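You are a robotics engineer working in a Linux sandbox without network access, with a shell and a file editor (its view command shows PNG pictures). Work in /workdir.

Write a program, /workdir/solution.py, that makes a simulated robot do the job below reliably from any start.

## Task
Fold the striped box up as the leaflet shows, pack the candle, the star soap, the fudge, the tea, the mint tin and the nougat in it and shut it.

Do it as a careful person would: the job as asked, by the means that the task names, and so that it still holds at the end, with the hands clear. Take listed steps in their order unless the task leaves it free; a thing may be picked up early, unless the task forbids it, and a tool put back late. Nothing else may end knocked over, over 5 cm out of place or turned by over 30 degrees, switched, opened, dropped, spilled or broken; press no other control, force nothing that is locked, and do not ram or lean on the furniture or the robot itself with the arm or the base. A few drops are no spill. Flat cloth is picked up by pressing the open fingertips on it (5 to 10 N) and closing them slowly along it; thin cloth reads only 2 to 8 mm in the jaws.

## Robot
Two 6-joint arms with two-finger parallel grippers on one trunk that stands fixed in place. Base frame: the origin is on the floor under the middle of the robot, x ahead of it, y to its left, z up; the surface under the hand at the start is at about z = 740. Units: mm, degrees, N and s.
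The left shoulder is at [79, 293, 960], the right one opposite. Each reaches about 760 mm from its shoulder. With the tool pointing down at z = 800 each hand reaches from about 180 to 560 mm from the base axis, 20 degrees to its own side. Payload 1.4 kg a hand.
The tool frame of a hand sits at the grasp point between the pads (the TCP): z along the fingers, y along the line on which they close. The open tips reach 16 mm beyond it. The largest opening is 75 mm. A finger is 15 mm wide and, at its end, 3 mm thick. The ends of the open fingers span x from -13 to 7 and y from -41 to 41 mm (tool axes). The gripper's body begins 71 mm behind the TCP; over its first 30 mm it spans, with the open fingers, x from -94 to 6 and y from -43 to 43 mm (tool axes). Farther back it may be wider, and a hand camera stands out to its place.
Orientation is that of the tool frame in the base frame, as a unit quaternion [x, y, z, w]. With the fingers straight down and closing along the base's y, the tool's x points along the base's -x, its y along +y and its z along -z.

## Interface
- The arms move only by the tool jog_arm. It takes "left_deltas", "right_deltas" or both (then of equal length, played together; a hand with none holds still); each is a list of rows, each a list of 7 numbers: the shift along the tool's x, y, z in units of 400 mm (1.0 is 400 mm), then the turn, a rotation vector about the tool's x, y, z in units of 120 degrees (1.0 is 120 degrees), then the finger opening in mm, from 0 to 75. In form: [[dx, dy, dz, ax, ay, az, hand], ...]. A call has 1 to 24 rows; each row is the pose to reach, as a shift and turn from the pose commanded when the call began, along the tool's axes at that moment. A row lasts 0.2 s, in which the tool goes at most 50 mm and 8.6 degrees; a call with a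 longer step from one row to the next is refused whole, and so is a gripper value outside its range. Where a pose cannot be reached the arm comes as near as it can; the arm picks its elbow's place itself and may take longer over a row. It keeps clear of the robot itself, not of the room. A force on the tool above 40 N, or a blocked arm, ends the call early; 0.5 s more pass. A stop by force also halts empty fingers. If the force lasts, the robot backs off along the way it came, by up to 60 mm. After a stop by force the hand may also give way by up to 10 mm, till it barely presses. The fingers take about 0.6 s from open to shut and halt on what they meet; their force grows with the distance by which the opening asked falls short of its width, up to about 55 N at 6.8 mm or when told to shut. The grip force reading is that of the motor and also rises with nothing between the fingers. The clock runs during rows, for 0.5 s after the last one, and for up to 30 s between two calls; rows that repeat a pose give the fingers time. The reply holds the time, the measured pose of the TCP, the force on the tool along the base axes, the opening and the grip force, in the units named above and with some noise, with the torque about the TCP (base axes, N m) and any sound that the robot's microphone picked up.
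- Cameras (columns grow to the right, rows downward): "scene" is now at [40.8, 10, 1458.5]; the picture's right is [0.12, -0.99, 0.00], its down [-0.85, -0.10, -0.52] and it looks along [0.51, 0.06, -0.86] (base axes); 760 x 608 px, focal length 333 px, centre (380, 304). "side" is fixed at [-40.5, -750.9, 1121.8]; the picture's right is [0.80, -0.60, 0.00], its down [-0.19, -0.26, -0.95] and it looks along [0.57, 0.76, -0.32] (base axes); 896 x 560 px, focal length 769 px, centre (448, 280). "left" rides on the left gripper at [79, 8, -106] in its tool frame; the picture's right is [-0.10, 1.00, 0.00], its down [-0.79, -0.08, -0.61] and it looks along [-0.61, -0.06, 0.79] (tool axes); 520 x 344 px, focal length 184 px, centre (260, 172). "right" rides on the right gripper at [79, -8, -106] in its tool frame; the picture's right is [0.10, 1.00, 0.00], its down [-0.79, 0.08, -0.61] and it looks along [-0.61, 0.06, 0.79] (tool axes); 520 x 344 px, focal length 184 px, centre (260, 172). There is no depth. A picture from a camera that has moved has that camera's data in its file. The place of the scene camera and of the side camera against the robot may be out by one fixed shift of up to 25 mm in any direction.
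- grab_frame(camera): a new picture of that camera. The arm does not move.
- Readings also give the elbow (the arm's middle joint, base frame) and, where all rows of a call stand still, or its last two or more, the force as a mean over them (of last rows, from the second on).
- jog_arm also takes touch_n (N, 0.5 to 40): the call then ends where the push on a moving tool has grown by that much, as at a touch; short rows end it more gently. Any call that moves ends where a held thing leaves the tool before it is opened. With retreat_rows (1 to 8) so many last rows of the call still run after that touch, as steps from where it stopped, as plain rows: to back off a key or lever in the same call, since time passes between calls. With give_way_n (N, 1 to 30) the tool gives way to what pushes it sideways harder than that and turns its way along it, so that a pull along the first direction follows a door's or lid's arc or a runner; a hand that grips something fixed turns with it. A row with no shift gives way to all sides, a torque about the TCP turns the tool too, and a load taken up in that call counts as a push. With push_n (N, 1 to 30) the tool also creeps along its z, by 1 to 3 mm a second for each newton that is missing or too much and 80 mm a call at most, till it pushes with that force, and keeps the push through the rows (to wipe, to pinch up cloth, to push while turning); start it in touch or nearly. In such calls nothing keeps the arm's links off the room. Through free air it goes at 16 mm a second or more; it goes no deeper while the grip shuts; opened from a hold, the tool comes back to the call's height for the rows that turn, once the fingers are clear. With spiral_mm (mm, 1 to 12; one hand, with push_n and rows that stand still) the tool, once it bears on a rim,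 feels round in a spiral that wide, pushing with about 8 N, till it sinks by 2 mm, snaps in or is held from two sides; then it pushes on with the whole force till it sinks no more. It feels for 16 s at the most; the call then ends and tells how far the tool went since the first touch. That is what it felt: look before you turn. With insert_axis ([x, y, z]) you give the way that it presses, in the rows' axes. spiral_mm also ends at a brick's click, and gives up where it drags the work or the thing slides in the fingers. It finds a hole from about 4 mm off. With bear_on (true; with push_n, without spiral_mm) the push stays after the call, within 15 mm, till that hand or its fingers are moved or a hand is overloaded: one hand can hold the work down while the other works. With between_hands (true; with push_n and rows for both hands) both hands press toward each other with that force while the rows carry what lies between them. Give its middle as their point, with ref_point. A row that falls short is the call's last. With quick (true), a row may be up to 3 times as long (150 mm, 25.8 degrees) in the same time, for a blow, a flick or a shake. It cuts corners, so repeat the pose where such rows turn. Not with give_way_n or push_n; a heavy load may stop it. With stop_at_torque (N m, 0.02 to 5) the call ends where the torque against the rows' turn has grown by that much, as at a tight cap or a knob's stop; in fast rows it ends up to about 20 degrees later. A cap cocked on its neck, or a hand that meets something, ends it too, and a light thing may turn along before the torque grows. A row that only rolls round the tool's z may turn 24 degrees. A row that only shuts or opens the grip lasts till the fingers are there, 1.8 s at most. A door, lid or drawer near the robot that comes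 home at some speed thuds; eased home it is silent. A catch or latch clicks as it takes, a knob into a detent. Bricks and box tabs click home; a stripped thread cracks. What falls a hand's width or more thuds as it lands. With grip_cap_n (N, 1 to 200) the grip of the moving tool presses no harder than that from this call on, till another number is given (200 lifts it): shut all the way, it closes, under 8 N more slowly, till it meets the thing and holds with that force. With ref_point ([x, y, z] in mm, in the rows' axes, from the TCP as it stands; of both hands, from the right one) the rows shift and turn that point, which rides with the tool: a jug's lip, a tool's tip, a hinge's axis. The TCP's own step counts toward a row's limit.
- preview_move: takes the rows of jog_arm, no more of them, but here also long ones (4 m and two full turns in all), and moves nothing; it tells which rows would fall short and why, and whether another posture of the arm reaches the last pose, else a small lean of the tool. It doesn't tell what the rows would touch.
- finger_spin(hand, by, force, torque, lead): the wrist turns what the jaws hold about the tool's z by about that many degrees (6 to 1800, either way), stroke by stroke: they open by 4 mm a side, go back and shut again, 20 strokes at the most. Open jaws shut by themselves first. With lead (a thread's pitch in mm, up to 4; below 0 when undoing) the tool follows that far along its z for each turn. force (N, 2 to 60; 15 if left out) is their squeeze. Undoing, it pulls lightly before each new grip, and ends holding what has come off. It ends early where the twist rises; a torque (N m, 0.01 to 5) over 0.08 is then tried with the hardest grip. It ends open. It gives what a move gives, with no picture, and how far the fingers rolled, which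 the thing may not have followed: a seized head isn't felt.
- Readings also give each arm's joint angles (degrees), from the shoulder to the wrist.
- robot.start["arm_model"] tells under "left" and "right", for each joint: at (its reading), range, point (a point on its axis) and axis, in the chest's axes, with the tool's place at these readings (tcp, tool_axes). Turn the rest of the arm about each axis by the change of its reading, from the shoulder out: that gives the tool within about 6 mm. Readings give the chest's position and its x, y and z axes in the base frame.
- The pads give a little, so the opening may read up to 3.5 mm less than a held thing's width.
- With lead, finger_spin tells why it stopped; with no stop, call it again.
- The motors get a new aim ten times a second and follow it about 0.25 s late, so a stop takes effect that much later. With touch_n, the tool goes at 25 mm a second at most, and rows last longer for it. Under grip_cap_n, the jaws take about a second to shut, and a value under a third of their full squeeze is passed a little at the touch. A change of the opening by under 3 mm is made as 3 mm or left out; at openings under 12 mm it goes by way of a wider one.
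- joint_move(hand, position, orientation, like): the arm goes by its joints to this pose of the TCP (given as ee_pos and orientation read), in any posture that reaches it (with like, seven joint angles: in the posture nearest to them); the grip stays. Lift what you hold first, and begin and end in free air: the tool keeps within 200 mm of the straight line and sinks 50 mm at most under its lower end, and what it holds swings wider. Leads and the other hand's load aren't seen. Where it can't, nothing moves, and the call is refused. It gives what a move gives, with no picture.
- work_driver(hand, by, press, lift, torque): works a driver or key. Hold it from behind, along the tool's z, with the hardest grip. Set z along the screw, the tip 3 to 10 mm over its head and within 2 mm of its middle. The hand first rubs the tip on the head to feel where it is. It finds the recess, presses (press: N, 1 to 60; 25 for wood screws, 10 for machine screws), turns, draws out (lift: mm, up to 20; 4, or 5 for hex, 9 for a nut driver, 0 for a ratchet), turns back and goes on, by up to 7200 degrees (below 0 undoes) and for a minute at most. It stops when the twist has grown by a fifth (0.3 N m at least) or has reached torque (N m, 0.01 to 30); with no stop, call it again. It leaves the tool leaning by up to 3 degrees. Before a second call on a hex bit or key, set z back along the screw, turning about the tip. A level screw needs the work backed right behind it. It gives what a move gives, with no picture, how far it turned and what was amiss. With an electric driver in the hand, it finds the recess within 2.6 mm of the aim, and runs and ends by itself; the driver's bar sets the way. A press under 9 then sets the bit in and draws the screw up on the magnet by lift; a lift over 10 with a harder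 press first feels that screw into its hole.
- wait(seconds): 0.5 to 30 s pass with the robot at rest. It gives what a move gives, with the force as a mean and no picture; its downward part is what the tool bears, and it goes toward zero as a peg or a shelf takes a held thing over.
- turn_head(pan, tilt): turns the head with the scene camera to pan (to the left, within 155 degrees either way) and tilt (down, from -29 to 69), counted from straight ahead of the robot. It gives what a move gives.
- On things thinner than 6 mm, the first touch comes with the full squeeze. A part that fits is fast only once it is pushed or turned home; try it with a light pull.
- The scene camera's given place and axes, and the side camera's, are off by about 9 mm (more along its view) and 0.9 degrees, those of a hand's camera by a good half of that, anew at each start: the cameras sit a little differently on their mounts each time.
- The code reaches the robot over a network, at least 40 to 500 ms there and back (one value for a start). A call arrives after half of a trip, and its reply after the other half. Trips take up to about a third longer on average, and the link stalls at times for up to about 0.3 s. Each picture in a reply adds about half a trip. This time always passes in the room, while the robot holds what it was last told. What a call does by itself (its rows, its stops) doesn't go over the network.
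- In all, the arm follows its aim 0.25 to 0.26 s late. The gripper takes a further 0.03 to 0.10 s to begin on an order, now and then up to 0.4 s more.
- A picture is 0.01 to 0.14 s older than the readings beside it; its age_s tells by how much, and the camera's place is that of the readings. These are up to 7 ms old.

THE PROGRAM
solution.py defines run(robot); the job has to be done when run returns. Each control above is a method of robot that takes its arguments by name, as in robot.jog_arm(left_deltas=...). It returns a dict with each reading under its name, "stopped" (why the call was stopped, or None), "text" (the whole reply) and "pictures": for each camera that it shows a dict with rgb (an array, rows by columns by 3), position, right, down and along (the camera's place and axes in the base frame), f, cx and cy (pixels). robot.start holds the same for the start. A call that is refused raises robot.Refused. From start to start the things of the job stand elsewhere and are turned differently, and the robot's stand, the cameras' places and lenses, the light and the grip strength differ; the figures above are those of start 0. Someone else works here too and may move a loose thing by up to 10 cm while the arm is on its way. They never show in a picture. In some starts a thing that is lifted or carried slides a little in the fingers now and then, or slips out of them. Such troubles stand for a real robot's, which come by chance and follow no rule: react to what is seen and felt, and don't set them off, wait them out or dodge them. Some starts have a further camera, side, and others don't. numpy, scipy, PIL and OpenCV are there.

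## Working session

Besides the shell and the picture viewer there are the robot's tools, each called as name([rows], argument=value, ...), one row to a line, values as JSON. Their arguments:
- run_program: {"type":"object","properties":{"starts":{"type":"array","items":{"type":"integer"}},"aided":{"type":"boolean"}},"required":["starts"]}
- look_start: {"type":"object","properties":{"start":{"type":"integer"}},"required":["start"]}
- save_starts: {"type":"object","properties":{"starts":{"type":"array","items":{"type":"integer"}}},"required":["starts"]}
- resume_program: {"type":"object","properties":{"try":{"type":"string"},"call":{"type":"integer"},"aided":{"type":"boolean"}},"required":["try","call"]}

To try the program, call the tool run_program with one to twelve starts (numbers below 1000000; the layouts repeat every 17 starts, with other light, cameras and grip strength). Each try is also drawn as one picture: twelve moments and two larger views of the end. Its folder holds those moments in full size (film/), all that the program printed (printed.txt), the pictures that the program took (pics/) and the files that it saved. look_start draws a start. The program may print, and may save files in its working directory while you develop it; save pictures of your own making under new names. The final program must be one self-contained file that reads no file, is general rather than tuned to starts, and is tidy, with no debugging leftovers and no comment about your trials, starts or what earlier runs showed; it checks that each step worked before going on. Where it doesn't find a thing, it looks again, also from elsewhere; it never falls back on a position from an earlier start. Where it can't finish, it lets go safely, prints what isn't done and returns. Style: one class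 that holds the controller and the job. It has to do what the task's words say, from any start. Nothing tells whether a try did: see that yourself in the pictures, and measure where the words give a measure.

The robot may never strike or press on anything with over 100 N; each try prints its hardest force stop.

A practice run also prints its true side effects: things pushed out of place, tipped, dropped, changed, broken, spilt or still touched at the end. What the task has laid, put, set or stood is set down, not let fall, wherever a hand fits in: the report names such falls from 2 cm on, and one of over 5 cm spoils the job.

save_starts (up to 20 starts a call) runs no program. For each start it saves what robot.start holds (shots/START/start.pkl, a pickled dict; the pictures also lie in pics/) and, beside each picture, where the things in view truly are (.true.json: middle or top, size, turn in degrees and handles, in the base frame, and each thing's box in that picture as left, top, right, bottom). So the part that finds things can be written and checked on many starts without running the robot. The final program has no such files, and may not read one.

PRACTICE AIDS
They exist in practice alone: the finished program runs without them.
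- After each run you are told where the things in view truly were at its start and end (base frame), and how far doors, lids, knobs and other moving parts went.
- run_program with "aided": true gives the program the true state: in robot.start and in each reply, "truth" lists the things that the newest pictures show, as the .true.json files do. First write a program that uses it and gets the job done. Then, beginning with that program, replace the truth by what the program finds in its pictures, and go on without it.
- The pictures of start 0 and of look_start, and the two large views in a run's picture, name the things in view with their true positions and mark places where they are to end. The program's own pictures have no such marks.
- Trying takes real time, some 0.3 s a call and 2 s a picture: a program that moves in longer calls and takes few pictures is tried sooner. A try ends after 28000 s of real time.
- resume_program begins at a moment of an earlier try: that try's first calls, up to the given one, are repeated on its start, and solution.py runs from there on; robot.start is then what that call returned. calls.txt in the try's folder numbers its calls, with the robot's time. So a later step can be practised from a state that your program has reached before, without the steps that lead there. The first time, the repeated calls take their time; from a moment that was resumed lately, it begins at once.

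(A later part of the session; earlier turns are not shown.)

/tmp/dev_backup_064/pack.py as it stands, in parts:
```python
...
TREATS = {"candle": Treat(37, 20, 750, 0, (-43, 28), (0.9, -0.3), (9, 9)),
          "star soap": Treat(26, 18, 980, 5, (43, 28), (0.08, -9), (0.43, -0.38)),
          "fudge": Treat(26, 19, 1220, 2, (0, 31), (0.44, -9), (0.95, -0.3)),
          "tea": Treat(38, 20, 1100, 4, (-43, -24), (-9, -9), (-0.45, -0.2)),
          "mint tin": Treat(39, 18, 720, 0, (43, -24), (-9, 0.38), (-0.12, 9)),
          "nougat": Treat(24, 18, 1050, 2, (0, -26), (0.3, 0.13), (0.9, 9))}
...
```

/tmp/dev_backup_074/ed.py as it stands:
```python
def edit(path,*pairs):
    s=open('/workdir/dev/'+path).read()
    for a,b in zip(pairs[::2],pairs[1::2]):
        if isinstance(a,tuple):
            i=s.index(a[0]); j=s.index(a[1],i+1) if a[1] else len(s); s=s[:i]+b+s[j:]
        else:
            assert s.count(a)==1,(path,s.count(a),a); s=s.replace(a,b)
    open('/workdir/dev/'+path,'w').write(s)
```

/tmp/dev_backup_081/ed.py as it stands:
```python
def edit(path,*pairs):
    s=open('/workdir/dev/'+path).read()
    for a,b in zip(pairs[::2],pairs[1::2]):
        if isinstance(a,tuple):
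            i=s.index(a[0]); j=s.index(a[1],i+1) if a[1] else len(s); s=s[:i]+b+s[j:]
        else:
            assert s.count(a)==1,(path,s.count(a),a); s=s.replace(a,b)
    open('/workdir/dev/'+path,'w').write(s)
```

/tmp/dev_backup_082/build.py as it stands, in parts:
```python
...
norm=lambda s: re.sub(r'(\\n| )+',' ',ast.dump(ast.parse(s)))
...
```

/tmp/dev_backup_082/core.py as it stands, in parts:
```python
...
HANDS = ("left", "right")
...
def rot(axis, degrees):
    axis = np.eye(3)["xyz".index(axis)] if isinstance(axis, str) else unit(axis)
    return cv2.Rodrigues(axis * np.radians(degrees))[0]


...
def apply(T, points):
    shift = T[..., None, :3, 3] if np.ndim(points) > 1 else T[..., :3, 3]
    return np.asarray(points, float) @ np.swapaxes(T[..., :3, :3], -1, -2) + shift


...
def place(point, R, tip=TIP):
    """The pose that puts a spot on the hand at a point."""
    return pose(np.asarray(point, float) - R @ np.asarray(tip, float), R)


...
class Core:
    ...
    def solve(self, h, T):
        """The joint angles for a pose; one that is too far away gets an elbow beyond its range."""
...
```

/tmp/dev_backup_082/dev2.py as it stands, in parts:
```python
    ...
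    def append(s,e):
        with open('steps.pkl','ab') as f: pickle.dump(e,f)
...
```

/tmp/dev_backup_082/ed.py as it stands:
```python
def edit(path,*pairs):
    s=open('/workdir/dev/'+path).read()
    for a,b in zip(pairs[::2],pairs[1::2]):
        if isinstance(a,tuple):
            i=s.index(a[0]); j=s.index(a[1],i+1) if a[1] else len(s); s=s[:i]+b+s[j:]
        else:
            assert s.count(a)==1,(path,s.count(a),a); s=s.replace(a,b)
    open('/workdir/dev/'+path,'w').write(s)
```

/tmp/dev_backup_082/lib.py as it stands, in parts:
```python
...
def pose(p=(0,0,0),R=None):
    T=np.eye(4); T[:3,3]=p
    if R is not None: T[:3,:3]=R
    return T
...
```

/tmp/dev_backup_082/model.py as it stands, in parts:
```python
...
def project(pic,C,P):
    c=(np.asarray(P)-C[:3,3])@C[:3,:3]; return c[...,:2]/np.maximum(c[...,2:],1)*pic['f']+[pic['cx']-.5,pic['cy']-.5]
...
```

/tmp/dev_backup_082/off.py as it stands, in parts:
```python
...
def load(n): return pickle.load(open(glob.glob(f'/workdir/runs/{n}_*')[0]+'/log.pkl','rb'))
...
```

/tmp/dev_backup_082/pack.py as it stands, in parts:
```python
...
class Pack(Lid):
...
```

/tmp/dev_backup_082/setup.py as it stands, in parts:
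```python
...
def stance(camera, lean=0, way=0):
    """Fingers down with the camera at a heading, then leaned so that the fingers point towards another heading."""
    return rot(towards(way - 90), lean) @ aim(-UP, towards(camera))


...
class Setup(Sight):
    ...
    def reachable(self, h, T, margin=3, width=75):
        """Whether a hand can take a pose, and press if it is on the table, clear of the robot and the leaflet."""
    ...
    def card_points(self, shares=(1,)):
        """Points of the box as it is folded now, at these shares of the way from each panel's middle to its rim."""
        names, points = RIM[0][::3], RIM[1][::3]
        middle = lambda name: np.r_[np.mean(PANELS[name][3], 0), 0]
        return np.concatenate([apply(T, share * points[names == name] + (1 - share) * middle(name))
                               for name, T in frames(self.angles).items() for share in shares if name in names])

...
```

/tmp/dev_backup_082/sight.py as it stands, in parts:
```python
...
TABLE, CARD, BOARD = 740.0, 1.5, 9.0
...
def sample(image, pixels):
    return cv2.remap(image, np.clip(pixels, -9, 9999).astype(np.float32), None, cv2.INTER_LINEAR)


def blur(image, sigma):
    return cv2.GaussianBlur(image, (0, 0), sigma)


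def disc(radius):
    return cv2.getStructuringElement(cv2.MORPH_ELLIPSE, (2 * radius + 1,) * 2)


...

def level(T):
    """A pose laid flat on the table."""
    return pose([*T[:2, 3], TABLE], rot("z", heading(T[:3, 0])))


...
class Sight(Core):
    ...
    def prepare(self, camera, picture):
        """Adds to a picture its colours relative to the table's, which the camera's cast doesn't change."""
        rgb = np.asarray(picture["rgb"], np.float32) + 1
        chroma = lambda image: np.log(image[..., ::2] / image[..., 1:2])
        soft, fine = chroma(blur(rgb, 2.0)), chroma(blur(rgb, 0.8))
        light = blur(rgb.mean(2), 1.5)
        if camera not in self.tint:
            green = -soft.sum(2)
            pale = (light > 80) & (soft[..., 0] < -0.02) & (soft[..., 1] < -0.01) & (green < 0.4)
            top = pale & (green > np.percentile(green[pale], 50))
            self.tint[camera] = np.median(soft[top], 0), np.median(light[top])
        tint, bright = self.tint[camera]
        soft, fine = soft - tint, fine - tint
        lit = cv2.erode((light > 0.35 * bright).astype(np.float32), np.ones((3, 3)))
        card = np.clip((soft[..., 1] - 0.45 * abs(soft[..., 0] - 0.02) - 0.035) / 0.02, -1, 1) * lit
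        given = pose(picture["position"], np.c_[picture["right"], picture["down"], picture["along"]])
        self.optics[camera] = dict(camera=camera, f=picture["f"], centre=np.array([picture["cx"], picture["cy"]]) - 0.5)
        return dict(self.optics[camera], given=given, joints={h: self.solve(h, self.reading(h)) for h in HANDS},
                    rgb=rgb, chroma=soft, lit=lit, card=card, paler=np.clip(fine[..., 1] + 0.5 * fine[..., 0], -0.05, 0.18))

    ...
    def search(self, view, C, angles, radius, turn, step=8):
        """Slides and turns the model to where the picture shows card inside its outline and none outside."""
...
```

```bash
cd /workdir/dev; cat > /tmp/expo2.py <<'EOF_PY'
import sys; sys.path.insert(0,'/workdir/dev')
import cv2, numpy as np, glob, json, os, re
from sight import *
rows=[]
seen=set()
for p in sorted(glob.glob('/workdir/runs/*_start*/pics/000_scene.png')+glob.glob('/workdir/shots/*/pics/*scene.png')):
    m=re.search(r'start(\d+)|shots/(\d+)',p); s=int(m.group(1) or m.group(2))
    if s in seen: continue
    seen.add(s)
    im=cv2.imread(p)[...,::-1]; j=json.load(open(p[:-4]+'.json'))
    if s==0: print(j)
    rows.append((s,round(float((im[...,1]>250).mean()),3), round(float((im[300:380,250:560,1]>250).mean()),3),p))
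rows.sort(key=lambda r:-r[1])
for r in rows[:10]: print(r[:3])
ims=[cv2.resize(cv2.imread(r[3]),(456,365)) for r in rows[1:7]]
cv2.imwrite('/workdir/v/a.png',np.vstack([np.hstack(ims[:3]),np.hstack(ims[3:])]))
EOF_PY
python /tmp/expo2.py; cat /workdir/runs/082_start91/pics/007_scene.json | head -c 1500; cat dry.py | head -40
```

```text
{'position': [40.8, 10.0, 1458.5], 'right': [0.115, -0.9934, 0.0], 'down': [-0.8505, -0.0984, -0.5167], 'along': [0.5133, 0.0594, -0.8562], 'f': 333.1, 'cx': 380.0, 'cy': 304.0, 'age_s': 0.029}
(91, 0.463, 0.633)
(1072, 0.422, 0.625)
(14, 0.141, 0.041)
(5, 0.075, 0.063)
(1006, 0.067, 0.058)
(44, 0.056, 0.026)
(1024, 0.049, 0.088)
(94, 0.048, 0.174)
(1093, 0.043, 0.073)
(90, 0.042, 0.009)
{"position": [38.2, -14.8, 1456.8], "right": [-0.1737, -0.9848, 0.0], "down": [-0.853, 0.1505, -0.4997], "along": [0.4921, -0.0868, -0.8662], "f": 346.4, "cx": 380.0, "cy": 304.0, "age_s": 0.026}# dry run of the planning on the layouts: python dev/dry.py N [N..]  (N or RUN:state)
import sys,pickle,json,glob,time,traceback; sys.path.insert(0,'/workdir/dev')
from pack import *
np.set_printoptions(precision=0,suppress=True,linewidth=200)
class R:
    class Refused(Exception): pass
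class Dry(Pack):
    def say(s,*a):
        if a[0] in('route','tight swing'): s.out.append((s.what,)+a)
    def rep(s,*a): pass
    snap=lies=rep
    def sync(s,h): pass
    def calibrate(s,p): pass
    def survey(s):
        for h in HANDS: s.park(h)
    def play(s,rows,grips=None,**o):
        for h,r in rows.items():
            if not r: continue
            s.sent[h]=r[-1]; s.grip[h]=((grips or {}).get(h) or [s.grip[h]])[-1]
        s.clicks+=2*(o.get('grip_cap_n')==40)
        for h in HANDS:
            s.state[h+'_width']=s.grip[h] or (6 if h=='left' else 1.4); s.state[h+'_wrist_force']=-s.load[h]; s.state[h+'_grasp_force']=20
            if h=='left' and s.what.startswith('pack') and not s.grip[h]: s.state['left_width']=TREATS[s.what[9:]].width
    def hand(s,h): return s.goal[h] if hasattr(s,'goal') else super().hand(h)
    def find_box(s,states=()): s.survey()
    def press(s,h,T,f): s.move(h,T); return T
    def locate(s,h,free=None,loose=0,states=(),least=0): return dict(sigma=dict.fromkeys(PANELS,1))
    def pin_board(s): pass
    def longest_hold(s,holds,stands):
        T,st=super().longest_hold(holds,stands); s.to=st[-1]; return T,st
    def find_again(s,states=()): s.box=s.to; s.survey()
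    def note_treats(s,cam):
        if s.what.startswith('pack') and s.grip['left'] not in (62,75) and cam=='left':
            n=s.what[9:]; s.treats[n]=Find(apply(s.box,[*TREATS[n].slot,1.5]),0)
        return s.treats
def make(n):
    st=pickle.load(open(f'/workdir/shots/{n}/start.pkl','rb')); r=R(); r.start=st; b=Dry(r); b.out=[]; b.what=''
    view=b.prepare('scene',st['pictures']['scene']); T={t['name']:t for t in json.load(open(glob.glob(f'/workdir/shots/{n}/pics/*scene*.true.json')[0]))['things']}
    b.prepare('right',st['pictures']['right']); fit=b.find_card(view); B=T.get('striped box')
    b.box=level(b.camera(view)@inv(fit['C'])) if fit else pose([*B['centre'][:2],TABLE],rot('z',B['yaw']))
```

View /workdir/v/a.png

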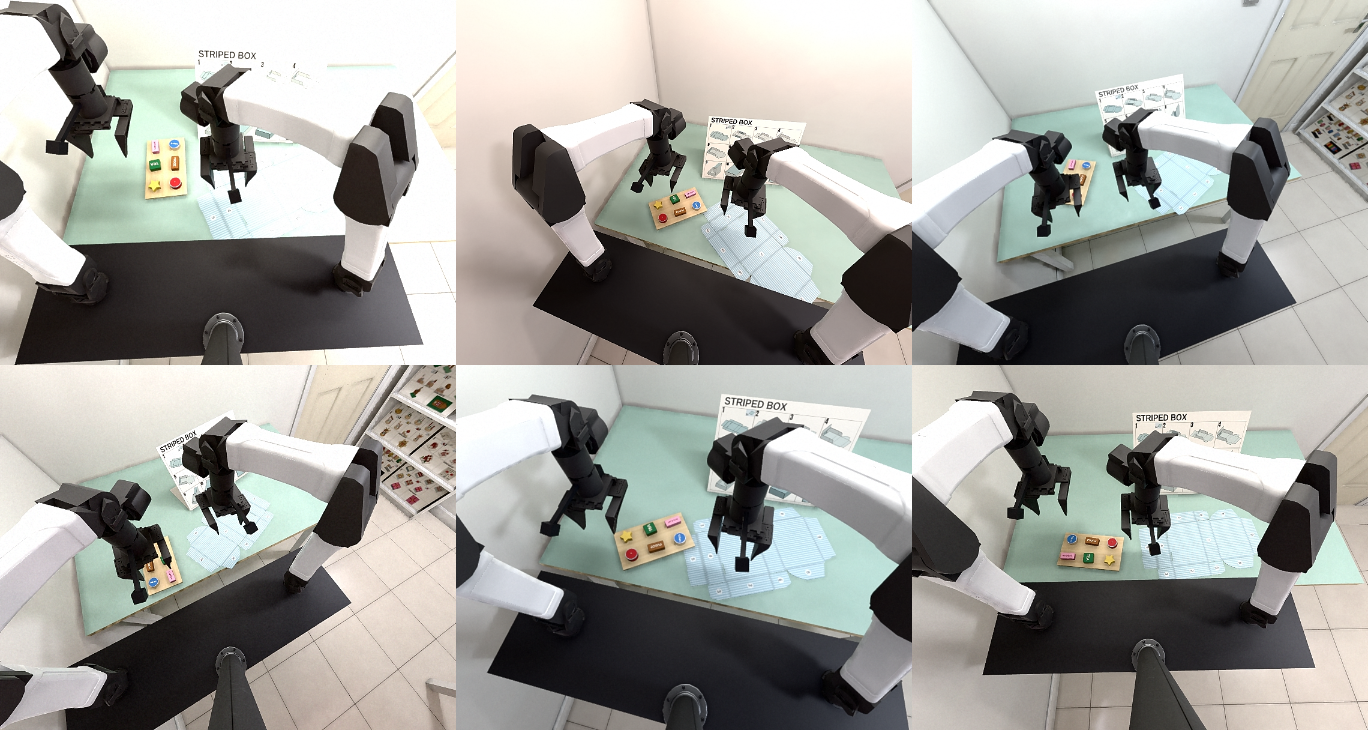

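```bash
cd /workdir/dev; cat > /tmp/over.py <<'EOF_PY'
import sys,pickle,glob,json; sys.path.insert(0,'/workdir/dev')
from pack import *
np.set_printoptions(precision=0,suppress=True,linewidth=200)
class R:
    class Refused(Exception): pass
st=pickle.load(open('/workdir/shots/6/start.pkl','rb')); r=R(); r.start=st; b=Pack(r)
print(b.arm['right'])
v=b.prepare('right',st['pictures']['right'])
# mask with open fingers
ms=[cv2.imread(f'/workdir/shots/{n}/pics/000_right.png').mean(2)<60 for n in range(1000,1030)]
mask=cv2.dilate((np.mean(ms,0)>0.7).astype(np.uint8),disc(3))
free=(1-mask).astype(np.float32)
pts=np.array([(x,y,740) for x in range(190,700,25) for y in range(-520,380,30)],float)
w=np.where((pts[:,0]<560)&(pts[:,1]>-430)&(pts[:,1]<300),1,0.3)
rng=np.random.default_rng(0)
def score(p):
    x,y,z,cam,lean,way=p
    T=place([x,y,z],stance(cam,lean,way))
    if not b.reachable('right',T,8): return -1,None
    C=T@b.mount['right']
    px=project(v,C,pts); s=sample(free,px[None])[0]*((pts-C[:3,3])@C[:3,2]>50)
    # plate occlusion
    d=pts-C[:3,3]; t=(868-C[2,3])/d[:,2]; s=s*((C[0,3]+t*d[:,0])>164)
    dist=np.linalg.norm(d,axis=1); 
    return (s*w).sum()/w.sum()-0.0003*np.average(dist,weights=w),C
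res=[]
for cam0 in (0,180,90,270):
    best=(-9,None)
    for i in range(2500):
        p=np.array([rng.uniform(150,500),rng.uniform(-450,50),rng.uniform(950,1350),cam0+rng.uniform(-40,40),rng.uniform(0,70),rng.uniform(-180,180)]) if i<1200 or best[0]<0 else best[1]+rng.normal(0,1,6)*[12,12,12,4,3,5]
        s,C=score(p)
        if s>best[0]: best=(s,p,C)
    s,p,C=best; print(cam0,round(s,3),p,C[:3,3],b.solve('right',place(p[:3],stance(*p[3:]))))
EOF_PY
python /tmp/over.py; python - <<'EOF_PY'
import glob,cv2,re
out=[]
for d in glob.glob('/workdir/runs/08[0-2]_start*'):
    ps=sorted(glob.glob(d+'/pics/*_scene.png'))[1:4]
    if ps: out.append((round(max(float((cv2.imread(p)[...,1]>250).mean()) for p in ps),2),d[-11:]))
print(sorted(out)[::-1][:6])
EOF_PY
```

```text
{'base': array([  60., -300.,  960.]), 'shoulder': np.float64(19.972480758617532), 'upper': np.float64(263.98001818319517), 'fore': np.float64(252.2592317438551), 'kink': np.float64(-13.754115934616593), 'neck': np.float64(73.96914807025537), 'wrist': array([ -44.,   -0., -166.]), 'range': array([[-148.,  173.],
       [ -88.,  118.],
       [   2.,  175.],
       [ -88.,   88.],
       [   2.,  178.],
       [-118.,  118.]])}
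0 0.805 [ 240. -394.  943.   15.   58.   41.] [ 211. -457. 1072.] [-80.   6. 136.  77.  43.  68.]
180 0.813 [ 232. -179. 1018.  176.   16.   28.] [ 125. -195. 1116.] [ 29. -20. 108.  76.  90.  33.]
90 0.743 [ 461. -430. 1008.   60.   65.   52.] [ 399. -479. 1130.] [-43.  35.  81.  75.  26.  69.]
270 0.813 [ 168. -127. 1036.  364.   49.   24.] [ 138. -163. 1174.] [112. -33. 133.  78. 139. -72.]
[(0.63, '082_start91'), (0.04, '082_start90'), (0.03, '082_start94'), (0.01, '082_start95'), (0.01, '081_start80'), (0.01, '081_start68')]
```

```bash
cd /workdir; python - <<'EOF_PY'
import cv2, numpy as np, glob
d='runs/082_start95/pics/'
ims=[cv2.imread(d+n+'_left.png') for n in ('738','740','743','745','747','750')]
cv2.imwrite('v/a.png',np.vstack([np.hstack(ims[:3]),np.hstack(ims[3:])]))
s=cv2.imread('runs/082_start91/pics/000_side.png')[250:320,295:490]
s2=cv2.imread(d+'736_scene.png')[285:400,250:445]
cv2.imwrite('v/b.png',np.vstack([cv2.resize(x,None,fx=6,fy=6,interpolation=cv2.INTER_CUBIC) for x in (s,s2)]))
EOF_PY
ls runs/082_start95/pics | grep png | tr '\n' ' ' | tail -c 1100; grep -n . runs/082_start95/calls.txt | sed -n 640,672p | tr '\n' ';'
```

```text
 256_right.png 263_right.png 278_right.png 280_right.png 294_right.png 300_right.png 315_right.png 328_right.png 342_right.png 364_right.png 386_right.png 396_right.png 398_right.png 417_right.png 460_scene.png 462_right.png 476_right.png 491_right.png 517_right.png 530_right.png 544_right.png 561_scene.png 562_scene.png 564_left.png 565_scene.png 576_scene.png 577_scene.png 579_left.png 580_scene.png 588_left.png 591_scene.png 593_left.png 594_scene.png 602_left.png 605_scene.png 607_left.png 608_scene.png 616_left.png 619_scene.png 621_left.png 622_scene.png 635_scene.png 636_scene.png 638_left.png 639_scene.png 647_left.png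 650_scene.png 652_left.png 653_scene.png 666_scene.png 667_scene.png 669_left.png 671_left.png 674_left.png 676_left.png 678_left.png 681_left.png 689_scene.png 690_scene.png 692_left.png 694_left.png 697_left.png 699_left.png 701_left.png 704_left.png 712_scene.png 713_scene.png 715_left.png 717_left.png 720_left.png 722_left.png 724_left.png 727_left.png 735_scene.png 736_scene.png 738_left.png 740_left.png 743_left.png 745_left.png 747_left.png 750_left.png 640:640 1329.6 s grab_frame;641:641 1332.9 s jog_arm;642:642 1333.1 s grab_frame;643:643 1338.9 s jog_arm;644:644 1341.0 s jog_arm;645:645 1341.2 s grab_frame;646:646 1346.2 s jog_arm;647:647 1346.3 s grab_frame;648:648 1349.6 s jog_arm;649:649 1349.8 s grab_frame;650:650 1355.5 s jog_arm;651:651 1357.6 s jog_arm;652:652 1357.8 s grab_frame;653:653 1359.1 s jog_arm;654:654 1360.2 s jog_arm;655:655 1361.5 s jog_arm;656:656 1362.7 s jog_arm;657:657 1363.7 s jog_arm;658:658 1366.5 s jog_arm;659:659 1367.8 s jog_arm;660:660 1368.0 s grab_frame;661:661 1368.5 s grab_frame;662:662 1371.1 s jog_arm;663:663 1371.3 s grab_frame;664:664 1374.6 s jog_arm;665:665 1374.8 s grab_frame;666:666 1380.5 s jog_arm;667:667 1382.7 s jog_arm;668:668 1382.8 s grab_frame;669:669 1387.8 s jog_arm;670:670 1388.0 s grab_frame;671:671 1391.3 s jog_arm;672:672 1391.5 s grab_frame;
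```

View /workdir/v/a.png

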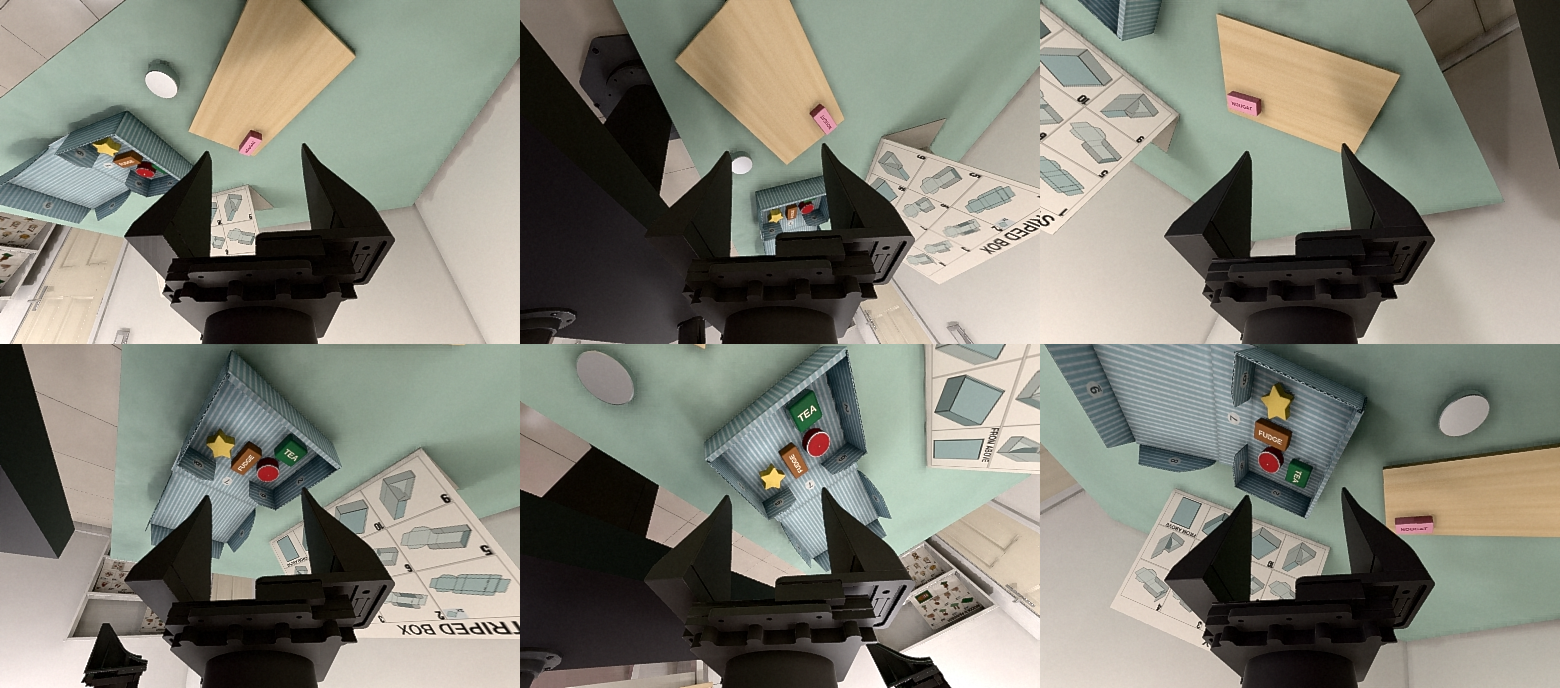

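View /workdir/v/b.png

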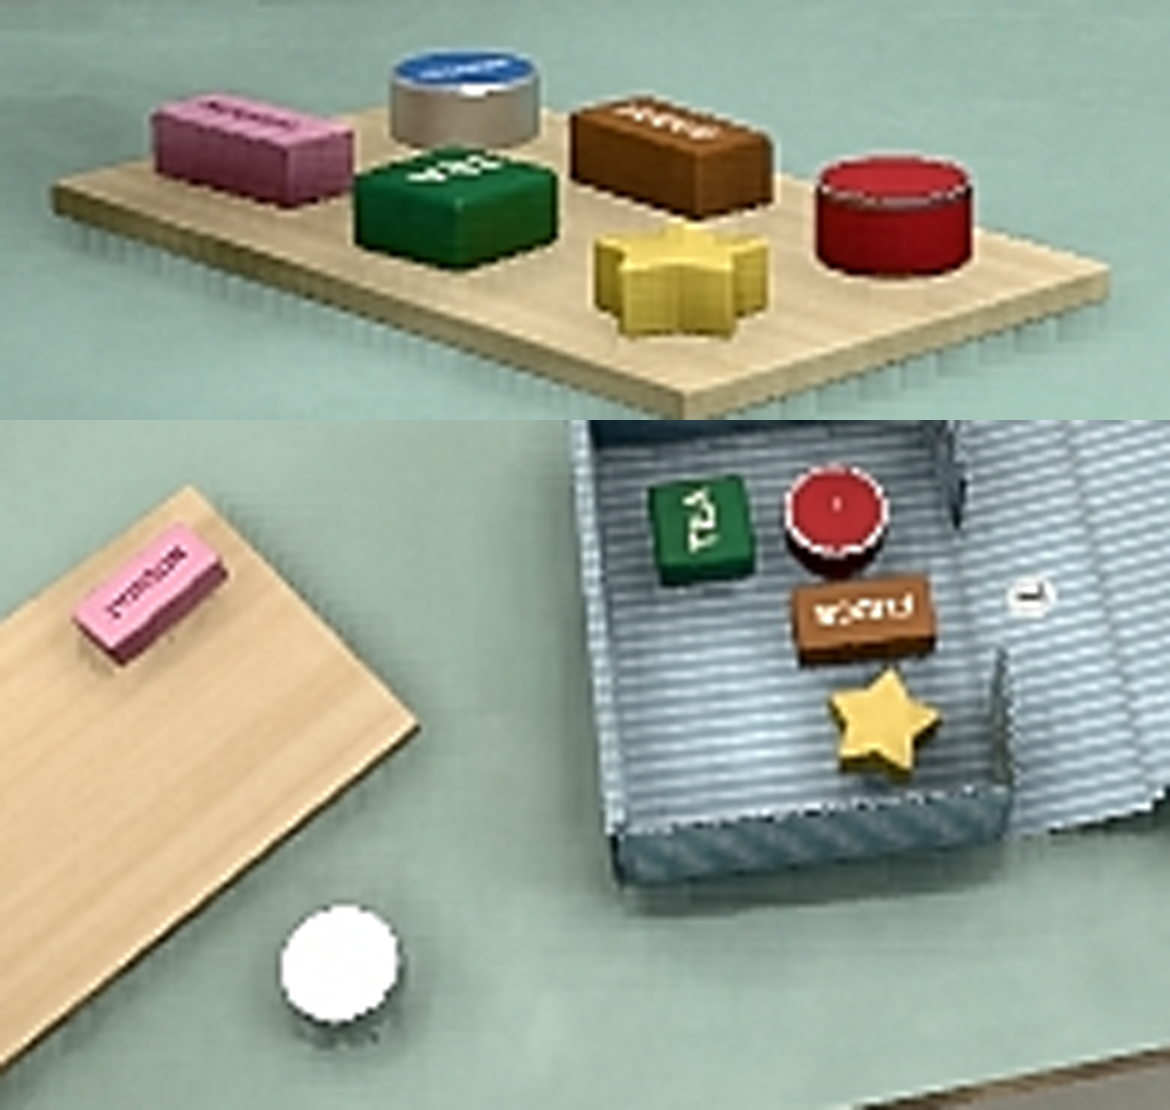

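```bash
cd /workdir/dev; cat > /tmp/tin.py <<'EOF_PY'
import sys,pickle,glob,json; sys.path.insert(0,'/workdir/dev')
from pack import *
np.set_printoptions(precision=2,suppress=True,linewidth=200)
class R:
    class Refused(Exception): pass
st=pickle.load(open('/workdir/shots/10/start.pkl','rb')); r=R(); r.start=st; b=Pack(r)
d='/workdir/runs/082_start95/pics/'
def pic(n):
    j=json.load(open(d+n+'.json')); j['rgb']=cv2.imread(d+n+'.png')[...,::-1]; return j
for c in ('scene','left'):
    n=sorted(glob.glob(d+f'*_{c}.png'))[1].split('/')[-1][:-4]; b.prepare(c,pic(n)); print(n,b.tint[c])
for n,(x,y) in {'736_scene':(306,375),'738_left':(161,82),'740_left':(220,164),'747_left':(85,33),'750_left':(423,69)}.items():
    c=n[4:]; v=b.prepare(c,pic(n)); rgb=blur(v['rgb'],0.7); col=np.log(rgb[...,::2]/rgb[...,1:2])-b.tint[c][0]
    p=col[y-5:y+6,x-5:x+6].reshape(-1,2); print(n,p.mean(0),p.std(0),rgb[y,x],rgb[y,x].max()/b.tint[c][1])
v=b.prepare('left',pic('750_left')); rgb=blur(v['rgb'],0.7); col=np.log(rgb[...,::2]/rgb[...,1:2])-b.tint['left'][0]
for what,(x,y) in dict(board=(480,150),table=(380,30),leaflet=(150,160),card=(100,50),inbox=(280,70),label=(194,73),boardedge=(420,183)).items():
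    p=col[y-2:y+3,x-2:x+3].reshape(-1,2); print(what,p.mean(0),p.std(0))
# neutral (leaflet/wall) relative to the table over many starts
out=[]
for n in range(1000,1040):
    st=pickle.load(open(f'/workdir/shots/{n}/start.pkl','rb')); b.tint={}
    for c in ('scene','left'):
        v=b.prepare(c,st['pictures'][c]); out.append(b.tint[c][0])
print(np.percentile(out,[0,10,50,90,100],axis=0).T)
EOF_PY
python /tmp/tin.py
```

```text
006_scene (array([-0.14, -0.09], dtype=float32), np.float32(165.2423))
019_left (array([-0.11, -0.1 ], dtype=float32), np.float32(140.22833))
736_scene [0.14 0.09] [0. 0.] [255.77 255.94 255.77] 1.5488805
738_left [0.15 0.08] [0. 0.] [243.06 234.28 229.96] 1.7333295
740_left [0.13 0.11] [0. 0.] [224.85 218.83 222.27] 1.6034482
747_left [0.16 0.08] [0. 0.] [143.37 137.09 134.91] 1.022419
750_left [0.15 0.07] [0. 0.] [165.48 159.72 153.9 ] 1.1800804
board [ 0.28 -0.2 ] [0.   0.01]
table [-0.01  0.01] [0. 0.]
leaflet [-0.    0.07] [0. 0.]
card [0.03 0.11] [0.02 0.  ]
inbox [-0.01  0.13] [0.03 0.  ]
label [0.13 0.07] [0.   0.01]
boardedge [ 0.28 -0.19] [0.   0.01]Traceback (most recent call last):
  File "/tmp/tin.py", line 23, in <module>
    v=b.prepare(c,st['pictures'][c]); out.append(b.tint[c][0])
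  File "/workdir/dev/sight.py", line 162, in prepare
    top = pale & (green > np.percentile(green[pale], 50))
                          ~~~~~~~~~~~~~^^^^^^^^^^^^^^^^^
    return _quantile_unchecked(
        a, q, axis, out, overwrite_input, method, keepdims, weights)
    return _ureduce(a,
                    func=_quantile_ureduce_func,
    ...<5 lines>...
                    overwrite_input=overwrite_input,
                    method=method)
    r = func(a, **kwargs)
    result = _quantile(arr,
                       quantiles=q,
    ...<2 lines>...
                       out=out,
                       weights=wgt)
    slices_having_nans = np.isnan(arr[-1, ...])
                                  ~~~^^^^^^^^^
IndexError: index -1 is out of bounds for axis 0 with size 0
```

```bash
cd /workdir/dev; cat > /tmp/tint.py <<'EOF_PY'
import sys,pickle,glob,json; sys.path.insert(0,'/workdir/dev')
from pack import *
np.set_printoptions(precision=3,suppress=True,linewidth=200)
class R:
    class Refused(Exception): pass
rows=[]
for n in [*range(17),*range(1000,1100)]:
    st=pickle.load(open(f'/workdir/shots/{n}/start.pkl','rb')); r=R(); r.start=st; b=Pack(r)
    T={t['name']:t for c in ('scene','left','right') for t in json.load(open(f'/workdir/shots/{n}/pics/000_{c}.true.json'))['things']}
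    B=pose([*T['striped box']['centre'][:2],TABLE],rot('z',T['striped box']['yaw']))
    card=KDTree(apply(B,b.card_points((1,.7,.4,0.1)))[:,:2]); tr=KDTree([T[k]['centre'][:2] for k in TREATS if k in T])
    g=np.array([(x,y,TABLE) for x in range(350,450,8) for y in range(-560,380,8)],float)
    g=g[(card.query(g[:,:2])[0]>45)&(tr.query(g[:,:2])[0]>85)]
    for c in ('scene','left','right'):
        p=st['pictures'][c]; rgb=blur(np.float32(p['rgb'])+1,2)
        view=dict(f=p['f'],centre=np.array([p['cx'],p['cy']])); C=pose(p['position'],np.c_[p['right'],p['down'],p['along']])
        s=sample(rgb,project(view,C,g)[None])[0]; s=s[s.mean(1)>90]; ch=np.log(s[:,::2]/s[:,1:2]); gr=-ch.sum(1)
        ref=np.median(ch[gr>np.percentile(gr,40)],0) if len(s)>20 else np.full(2,np.nan)
        try: b.prepare(c,p); t=b.tint[c][0]; br=b.tint[c][1]
        except Exception: t=np.full(2,9.); br=0
        rows.append((n,c,ref,t,br))
pickle.dump(rows,open('/tmp/tint.pkl','wb'))
ref=np.array([r[2] for r in rows]); print(np.nanpercentile(ref,[0,2,10,50,90,98,100],axis=0).T)
for r in sorted([r for r in rows if not np.isnan(r[2][0])],key=lambda r:-np.abs(r[2]-r[3]).max())[:16]: print(r[0],r[1],r[2],r[3],round(float(r[4])))
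EOF_PY
python /tmp/tint.py
```

```text
[[-0.246 -0.19  -0.166 -0.13  -0.096 -0.067  0.115]
 [-0.22  -0.151 -0.131 -0.096 -0.06  -0.043 -0.019]]
1005 scene [ 0.115 -0.22 ] [9. 9.] 0
1045 right [ 0.028 -0.194] [-0.027 -0.071] 136
1051 scene [-0.124 -0.086] [-0.128 -0.114] 136
1047 right [-0.13  -0.058] [-0.135 -0.086] 134
1047 scene [-0.153 -0.05 ] [-0.158 -0.077] 145
1013 right [-0.086 -0.077] [-0.091 -0.103] 150
1034 scene [-0.112 -0.074] [-0.116 -0.1  ] 145
1030 right [-0.084 -0.115] [-0.086 -0.138] 146
1003 left [-0.148 -0.14 ] [-0.141 -0.117] 137
1003 scene [-0.129 -0.131] [-0.123 -0.109] 143
1064 scene [-0.067 -0.085] [-0.069 -0.107] 157
14 scene [-0.087 -0.08 ] [-0.089 -0.102] 168
1073 right [-0.183 -0.078] [-0.18  -0.056] 182
1003 right [-0.12  -0.116] [-0.116 -0.095] 147
1095 right [-0.132 -0.105] [-0.126 -0.085] 156
1068 scene [-0.129 -0.072] [-0.134 -0.093] 133
```

```bash
cd /workdir; python - <<'EOF_PY'
import cv2, numpy as np,pickle
a=cv2.imread('shots/1005/pics/000_scene.png'); b=cv2.imread('shots/1045/pics/000_right.png'); c=cv2.imread('shots/1045/pics/000_left.png')
cv2.imwrite('v/a.png',np.hstack([cv2.resize(a,(860,688)),np.vstack([b,c])]))
rows=pickle.load(open('/tmp/tint.pkl','rb'))
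print([(r[0],r[1],r[2].round(2).tolist()) for r in sorted([r for r in rows if not np.isnan(r[2][0])],key=lambda r:-r[2][0])[:8]])
print([(r[0],r[1],r[2].round(2).tolist()) for r in sorted([r for r in rows if not np.isnan(r[2][0])],key=lambda r:-r[2][1])[:6]])
print([(r[0],r[1],r[2].round(2).tolist()) for r in sorted([r for r in rows if not np.isnan(r[2][0])],key=lambda r:r[2].sum())[:6]])
EOF_PY
```

```text
[(1005, 'scene', [0.10999999940395355, -0.2199999988079071]), (1045, 'right', [0.029999999329447746, -0.1899999976158142]), (15, 'scene', [-0.05000000074505806, -0.1599999964237213]), (1081, 'scene', [-0.05999999865889549, -0.14000000059604645]), (1053, 'left', [-0.05999999865889549, -0.15000000596046448]), (1071, 'left', [-0.05999999865889549, -0.11999999731779099]), (1027, 'scene', [-0.07000000029802322, -0.12999999523162842]), (1064, 'scene', [-0.07000000029802322, -0.09000000357627869])]
[(1075, 'right', [-0.12999999523162842, -0.019999999552965164]), (1099, 'right', [-0.12999999523162842, -0.019999999552965164]), (1064, 'right', [-0.18000000715255737, -0.029999999329447746]), (1062, 'left', [-0.1899999976158142, -0.029999999329447746]), (1084, 'left', [-0.14000000059604645, -0.029999999329447746]), (1035, 'scene', [-0.1899999976158142, -0.03999999910593033])]
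[(1030, 'scene', [-0.25, -0.05999999865889549]), (1003, 'left', [-0.15000000596046448, -0.14000000059604645]), (1048, 'right', [-0.23000000417232513, -0.05999999865889549]), (1094, 'right', [-0.2199999988079071, -0.05999999865889549]), (1054, 'scene', [-0.23999999463558197, -0.03999999910593033]), (1015, 'left', [-0.20000000298023224, -0.09000000357627869])]
```

View /workdir/v/a.png

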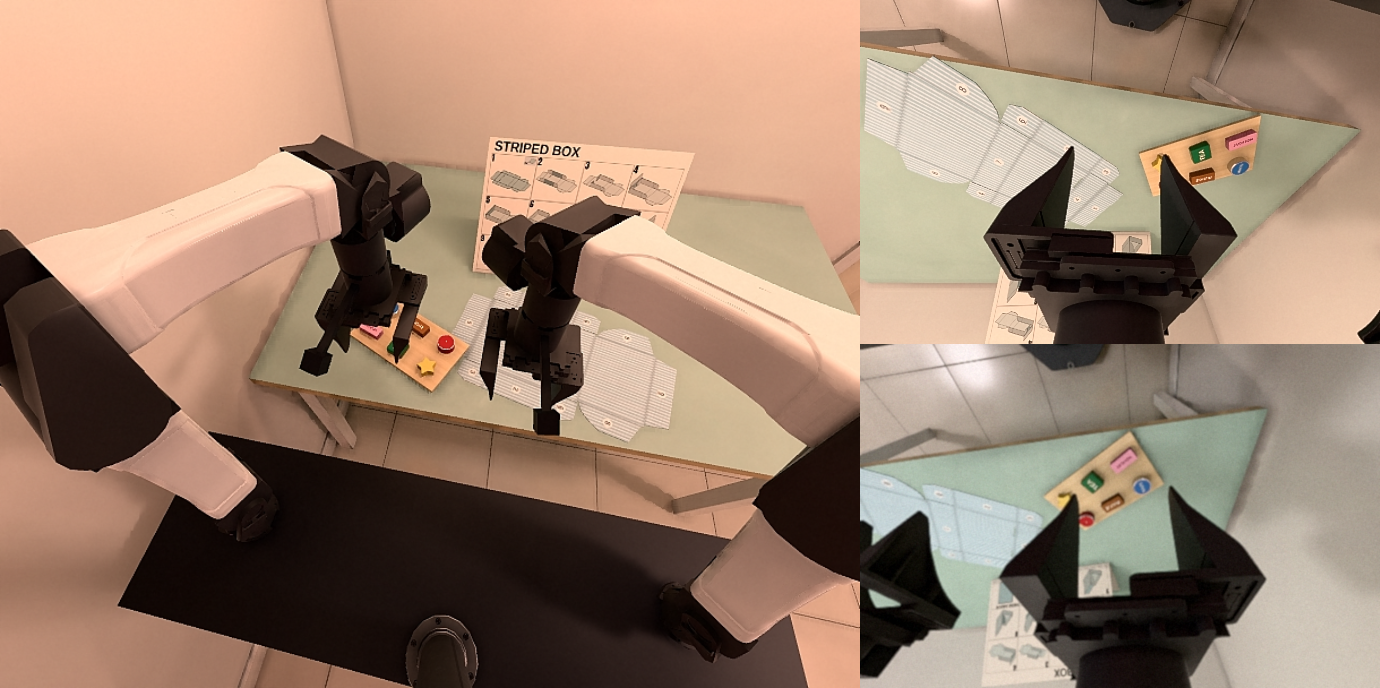

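```bash
cd /workdir/dev; python - <<'EOF_PY'
from ed import edit
edit('sight.py',
'''        if camera not in self.tint:
            green = -soft.sum(2)
            pale = (light > 80) & (soft[..., 0] < -0.02) & (soft[..., 1] < -0.01) & (green < 0.4)
            top = pale & (green > np.percentile(green[pale], 50))
            self.tint[camera] = np.median(soft[top], 0), np.median(light[top])
        tint, bright''','''        if camera not in self.tint:
            tint, bright = table_colour(soft, light)
            washed_out = camera not in HANDS and (rgb[..., 1] > 250).mean() > 0.3
            self.tint[camera] = tint, np.inf if washed_out else bright
        tint, bright''',
'''def level(T):''','''def table_colour(chroma, light):
    """The chroma and brightness of the table, which is the greenest of the large pale surfaces in a picture."""
    green, pale = -chroma.sum(2), light > 0.45 * np.percentile(light, 80)
    low, high = np.percentile(green[pale], (90, 96))
    seed = np.median(chroma[pale & (green >= low) & (green <= high)], 0)
    table = pale & (chroma - seed < (0.11, 0.09)).all(2) & (green < high + 0.15)
    top = table & (green >= np.median(green[table]))
    return np.median(chroma[top], 0), np.median(light[top])


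def level(T):''',
'''        """Adds to a picture its colours relative to the table's, which the camera's cast doesn't change."""''',
'''        """Adds to a picture its colours relative to the table's, which the camera's cast doesn't change.

        In the pictures of a head camera that is washed out, nothing counts as lit; the hands look instead."""''')
EOF_PY
cp /tmp/tint.pkl /tmp/tint_old.pkl; python /tmp/tint.py | head -12; python - <<'EOF_PY'
import pickle,numpy as np
np.set_printoptions(precision=3,suppress=True)
a=pickle.load(open('/tmp/tint_old.pkl','rb')); b=pickle.load(open('/tmp/tint.pkl','rb'))
d=np.array([np.r_[y[3]-x[3],y[4]/max(x[4],1)] for x,y in zip(a,b) if x[3][0]<5])
print(np.percentile(d,[0,1,10,50,90,99,100],axis=0).T)
for x,y in zip(a,b):
    if np.abs(y[3]-x[3]).max()>0.015: print(x[0],x[1],x[2],x[3],y[3],x[4],y[4])
EOF_PY
```

```text
[[-0.246 -0.19  -0.166 -0.13  -0.096 -0.067  0.115]
 [-0.22  -0.151 -0.131 -0.096 -0.06  -0.043 -0.019]]
1030 right [-0.084 -0.115] [-0.087 -0.143] 137
1047 right [-0.13  -0.058] [-0.135 -0.086] 134
1051 scene [-0.124 -0.086] [-0.128 -0.113] 136
1047 scene [-0.153 -0.05 ] [-0.158 -0.077] 144
1013 right [-0.086 -0.077] [-0.091 -0.103] 151
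1003 scene [-0.129 -0.131] [-0.123 -0.109] 143
1003 left [-0.148 -0.14 ] [-0.141 -0.119] 135
1003 right [-0.12  -0.116] [-0.116 -0.095] 147
1095 right [-0.132 -0.105] [-0.126 -0.085] 157
1034 scene [-0.112 -0.074] [-0.115 -0.095] 148
[[-0.008 -0.004 -0.001 -0.     0.     0.001  0.053]
 [-0.117 -0.01  -0.002 -0.     0.     0.004  0.025]
 [ 0.873  0.907  0.977  0.999  1.004  1.111    nan]]
14 scene [-0.087 -0.08 ] [-0.089 -0.102] [-0.082 -0.077] 167.64076 208.87671
1005 scene [ 0.115 -0.22 ] [9. 9.] [ 0.116 -0.222] 0 167.53345
1045 right [ 0.028 -0.194] [-0.027 -0.071] [ 0.026 -0.188] 136.3116 171.62964
numpy/lib/_function_base_impl.py:4671: RuntimeWarning: invalid value encountered in subtract
  diff_b_a = subtract(b, a)
```

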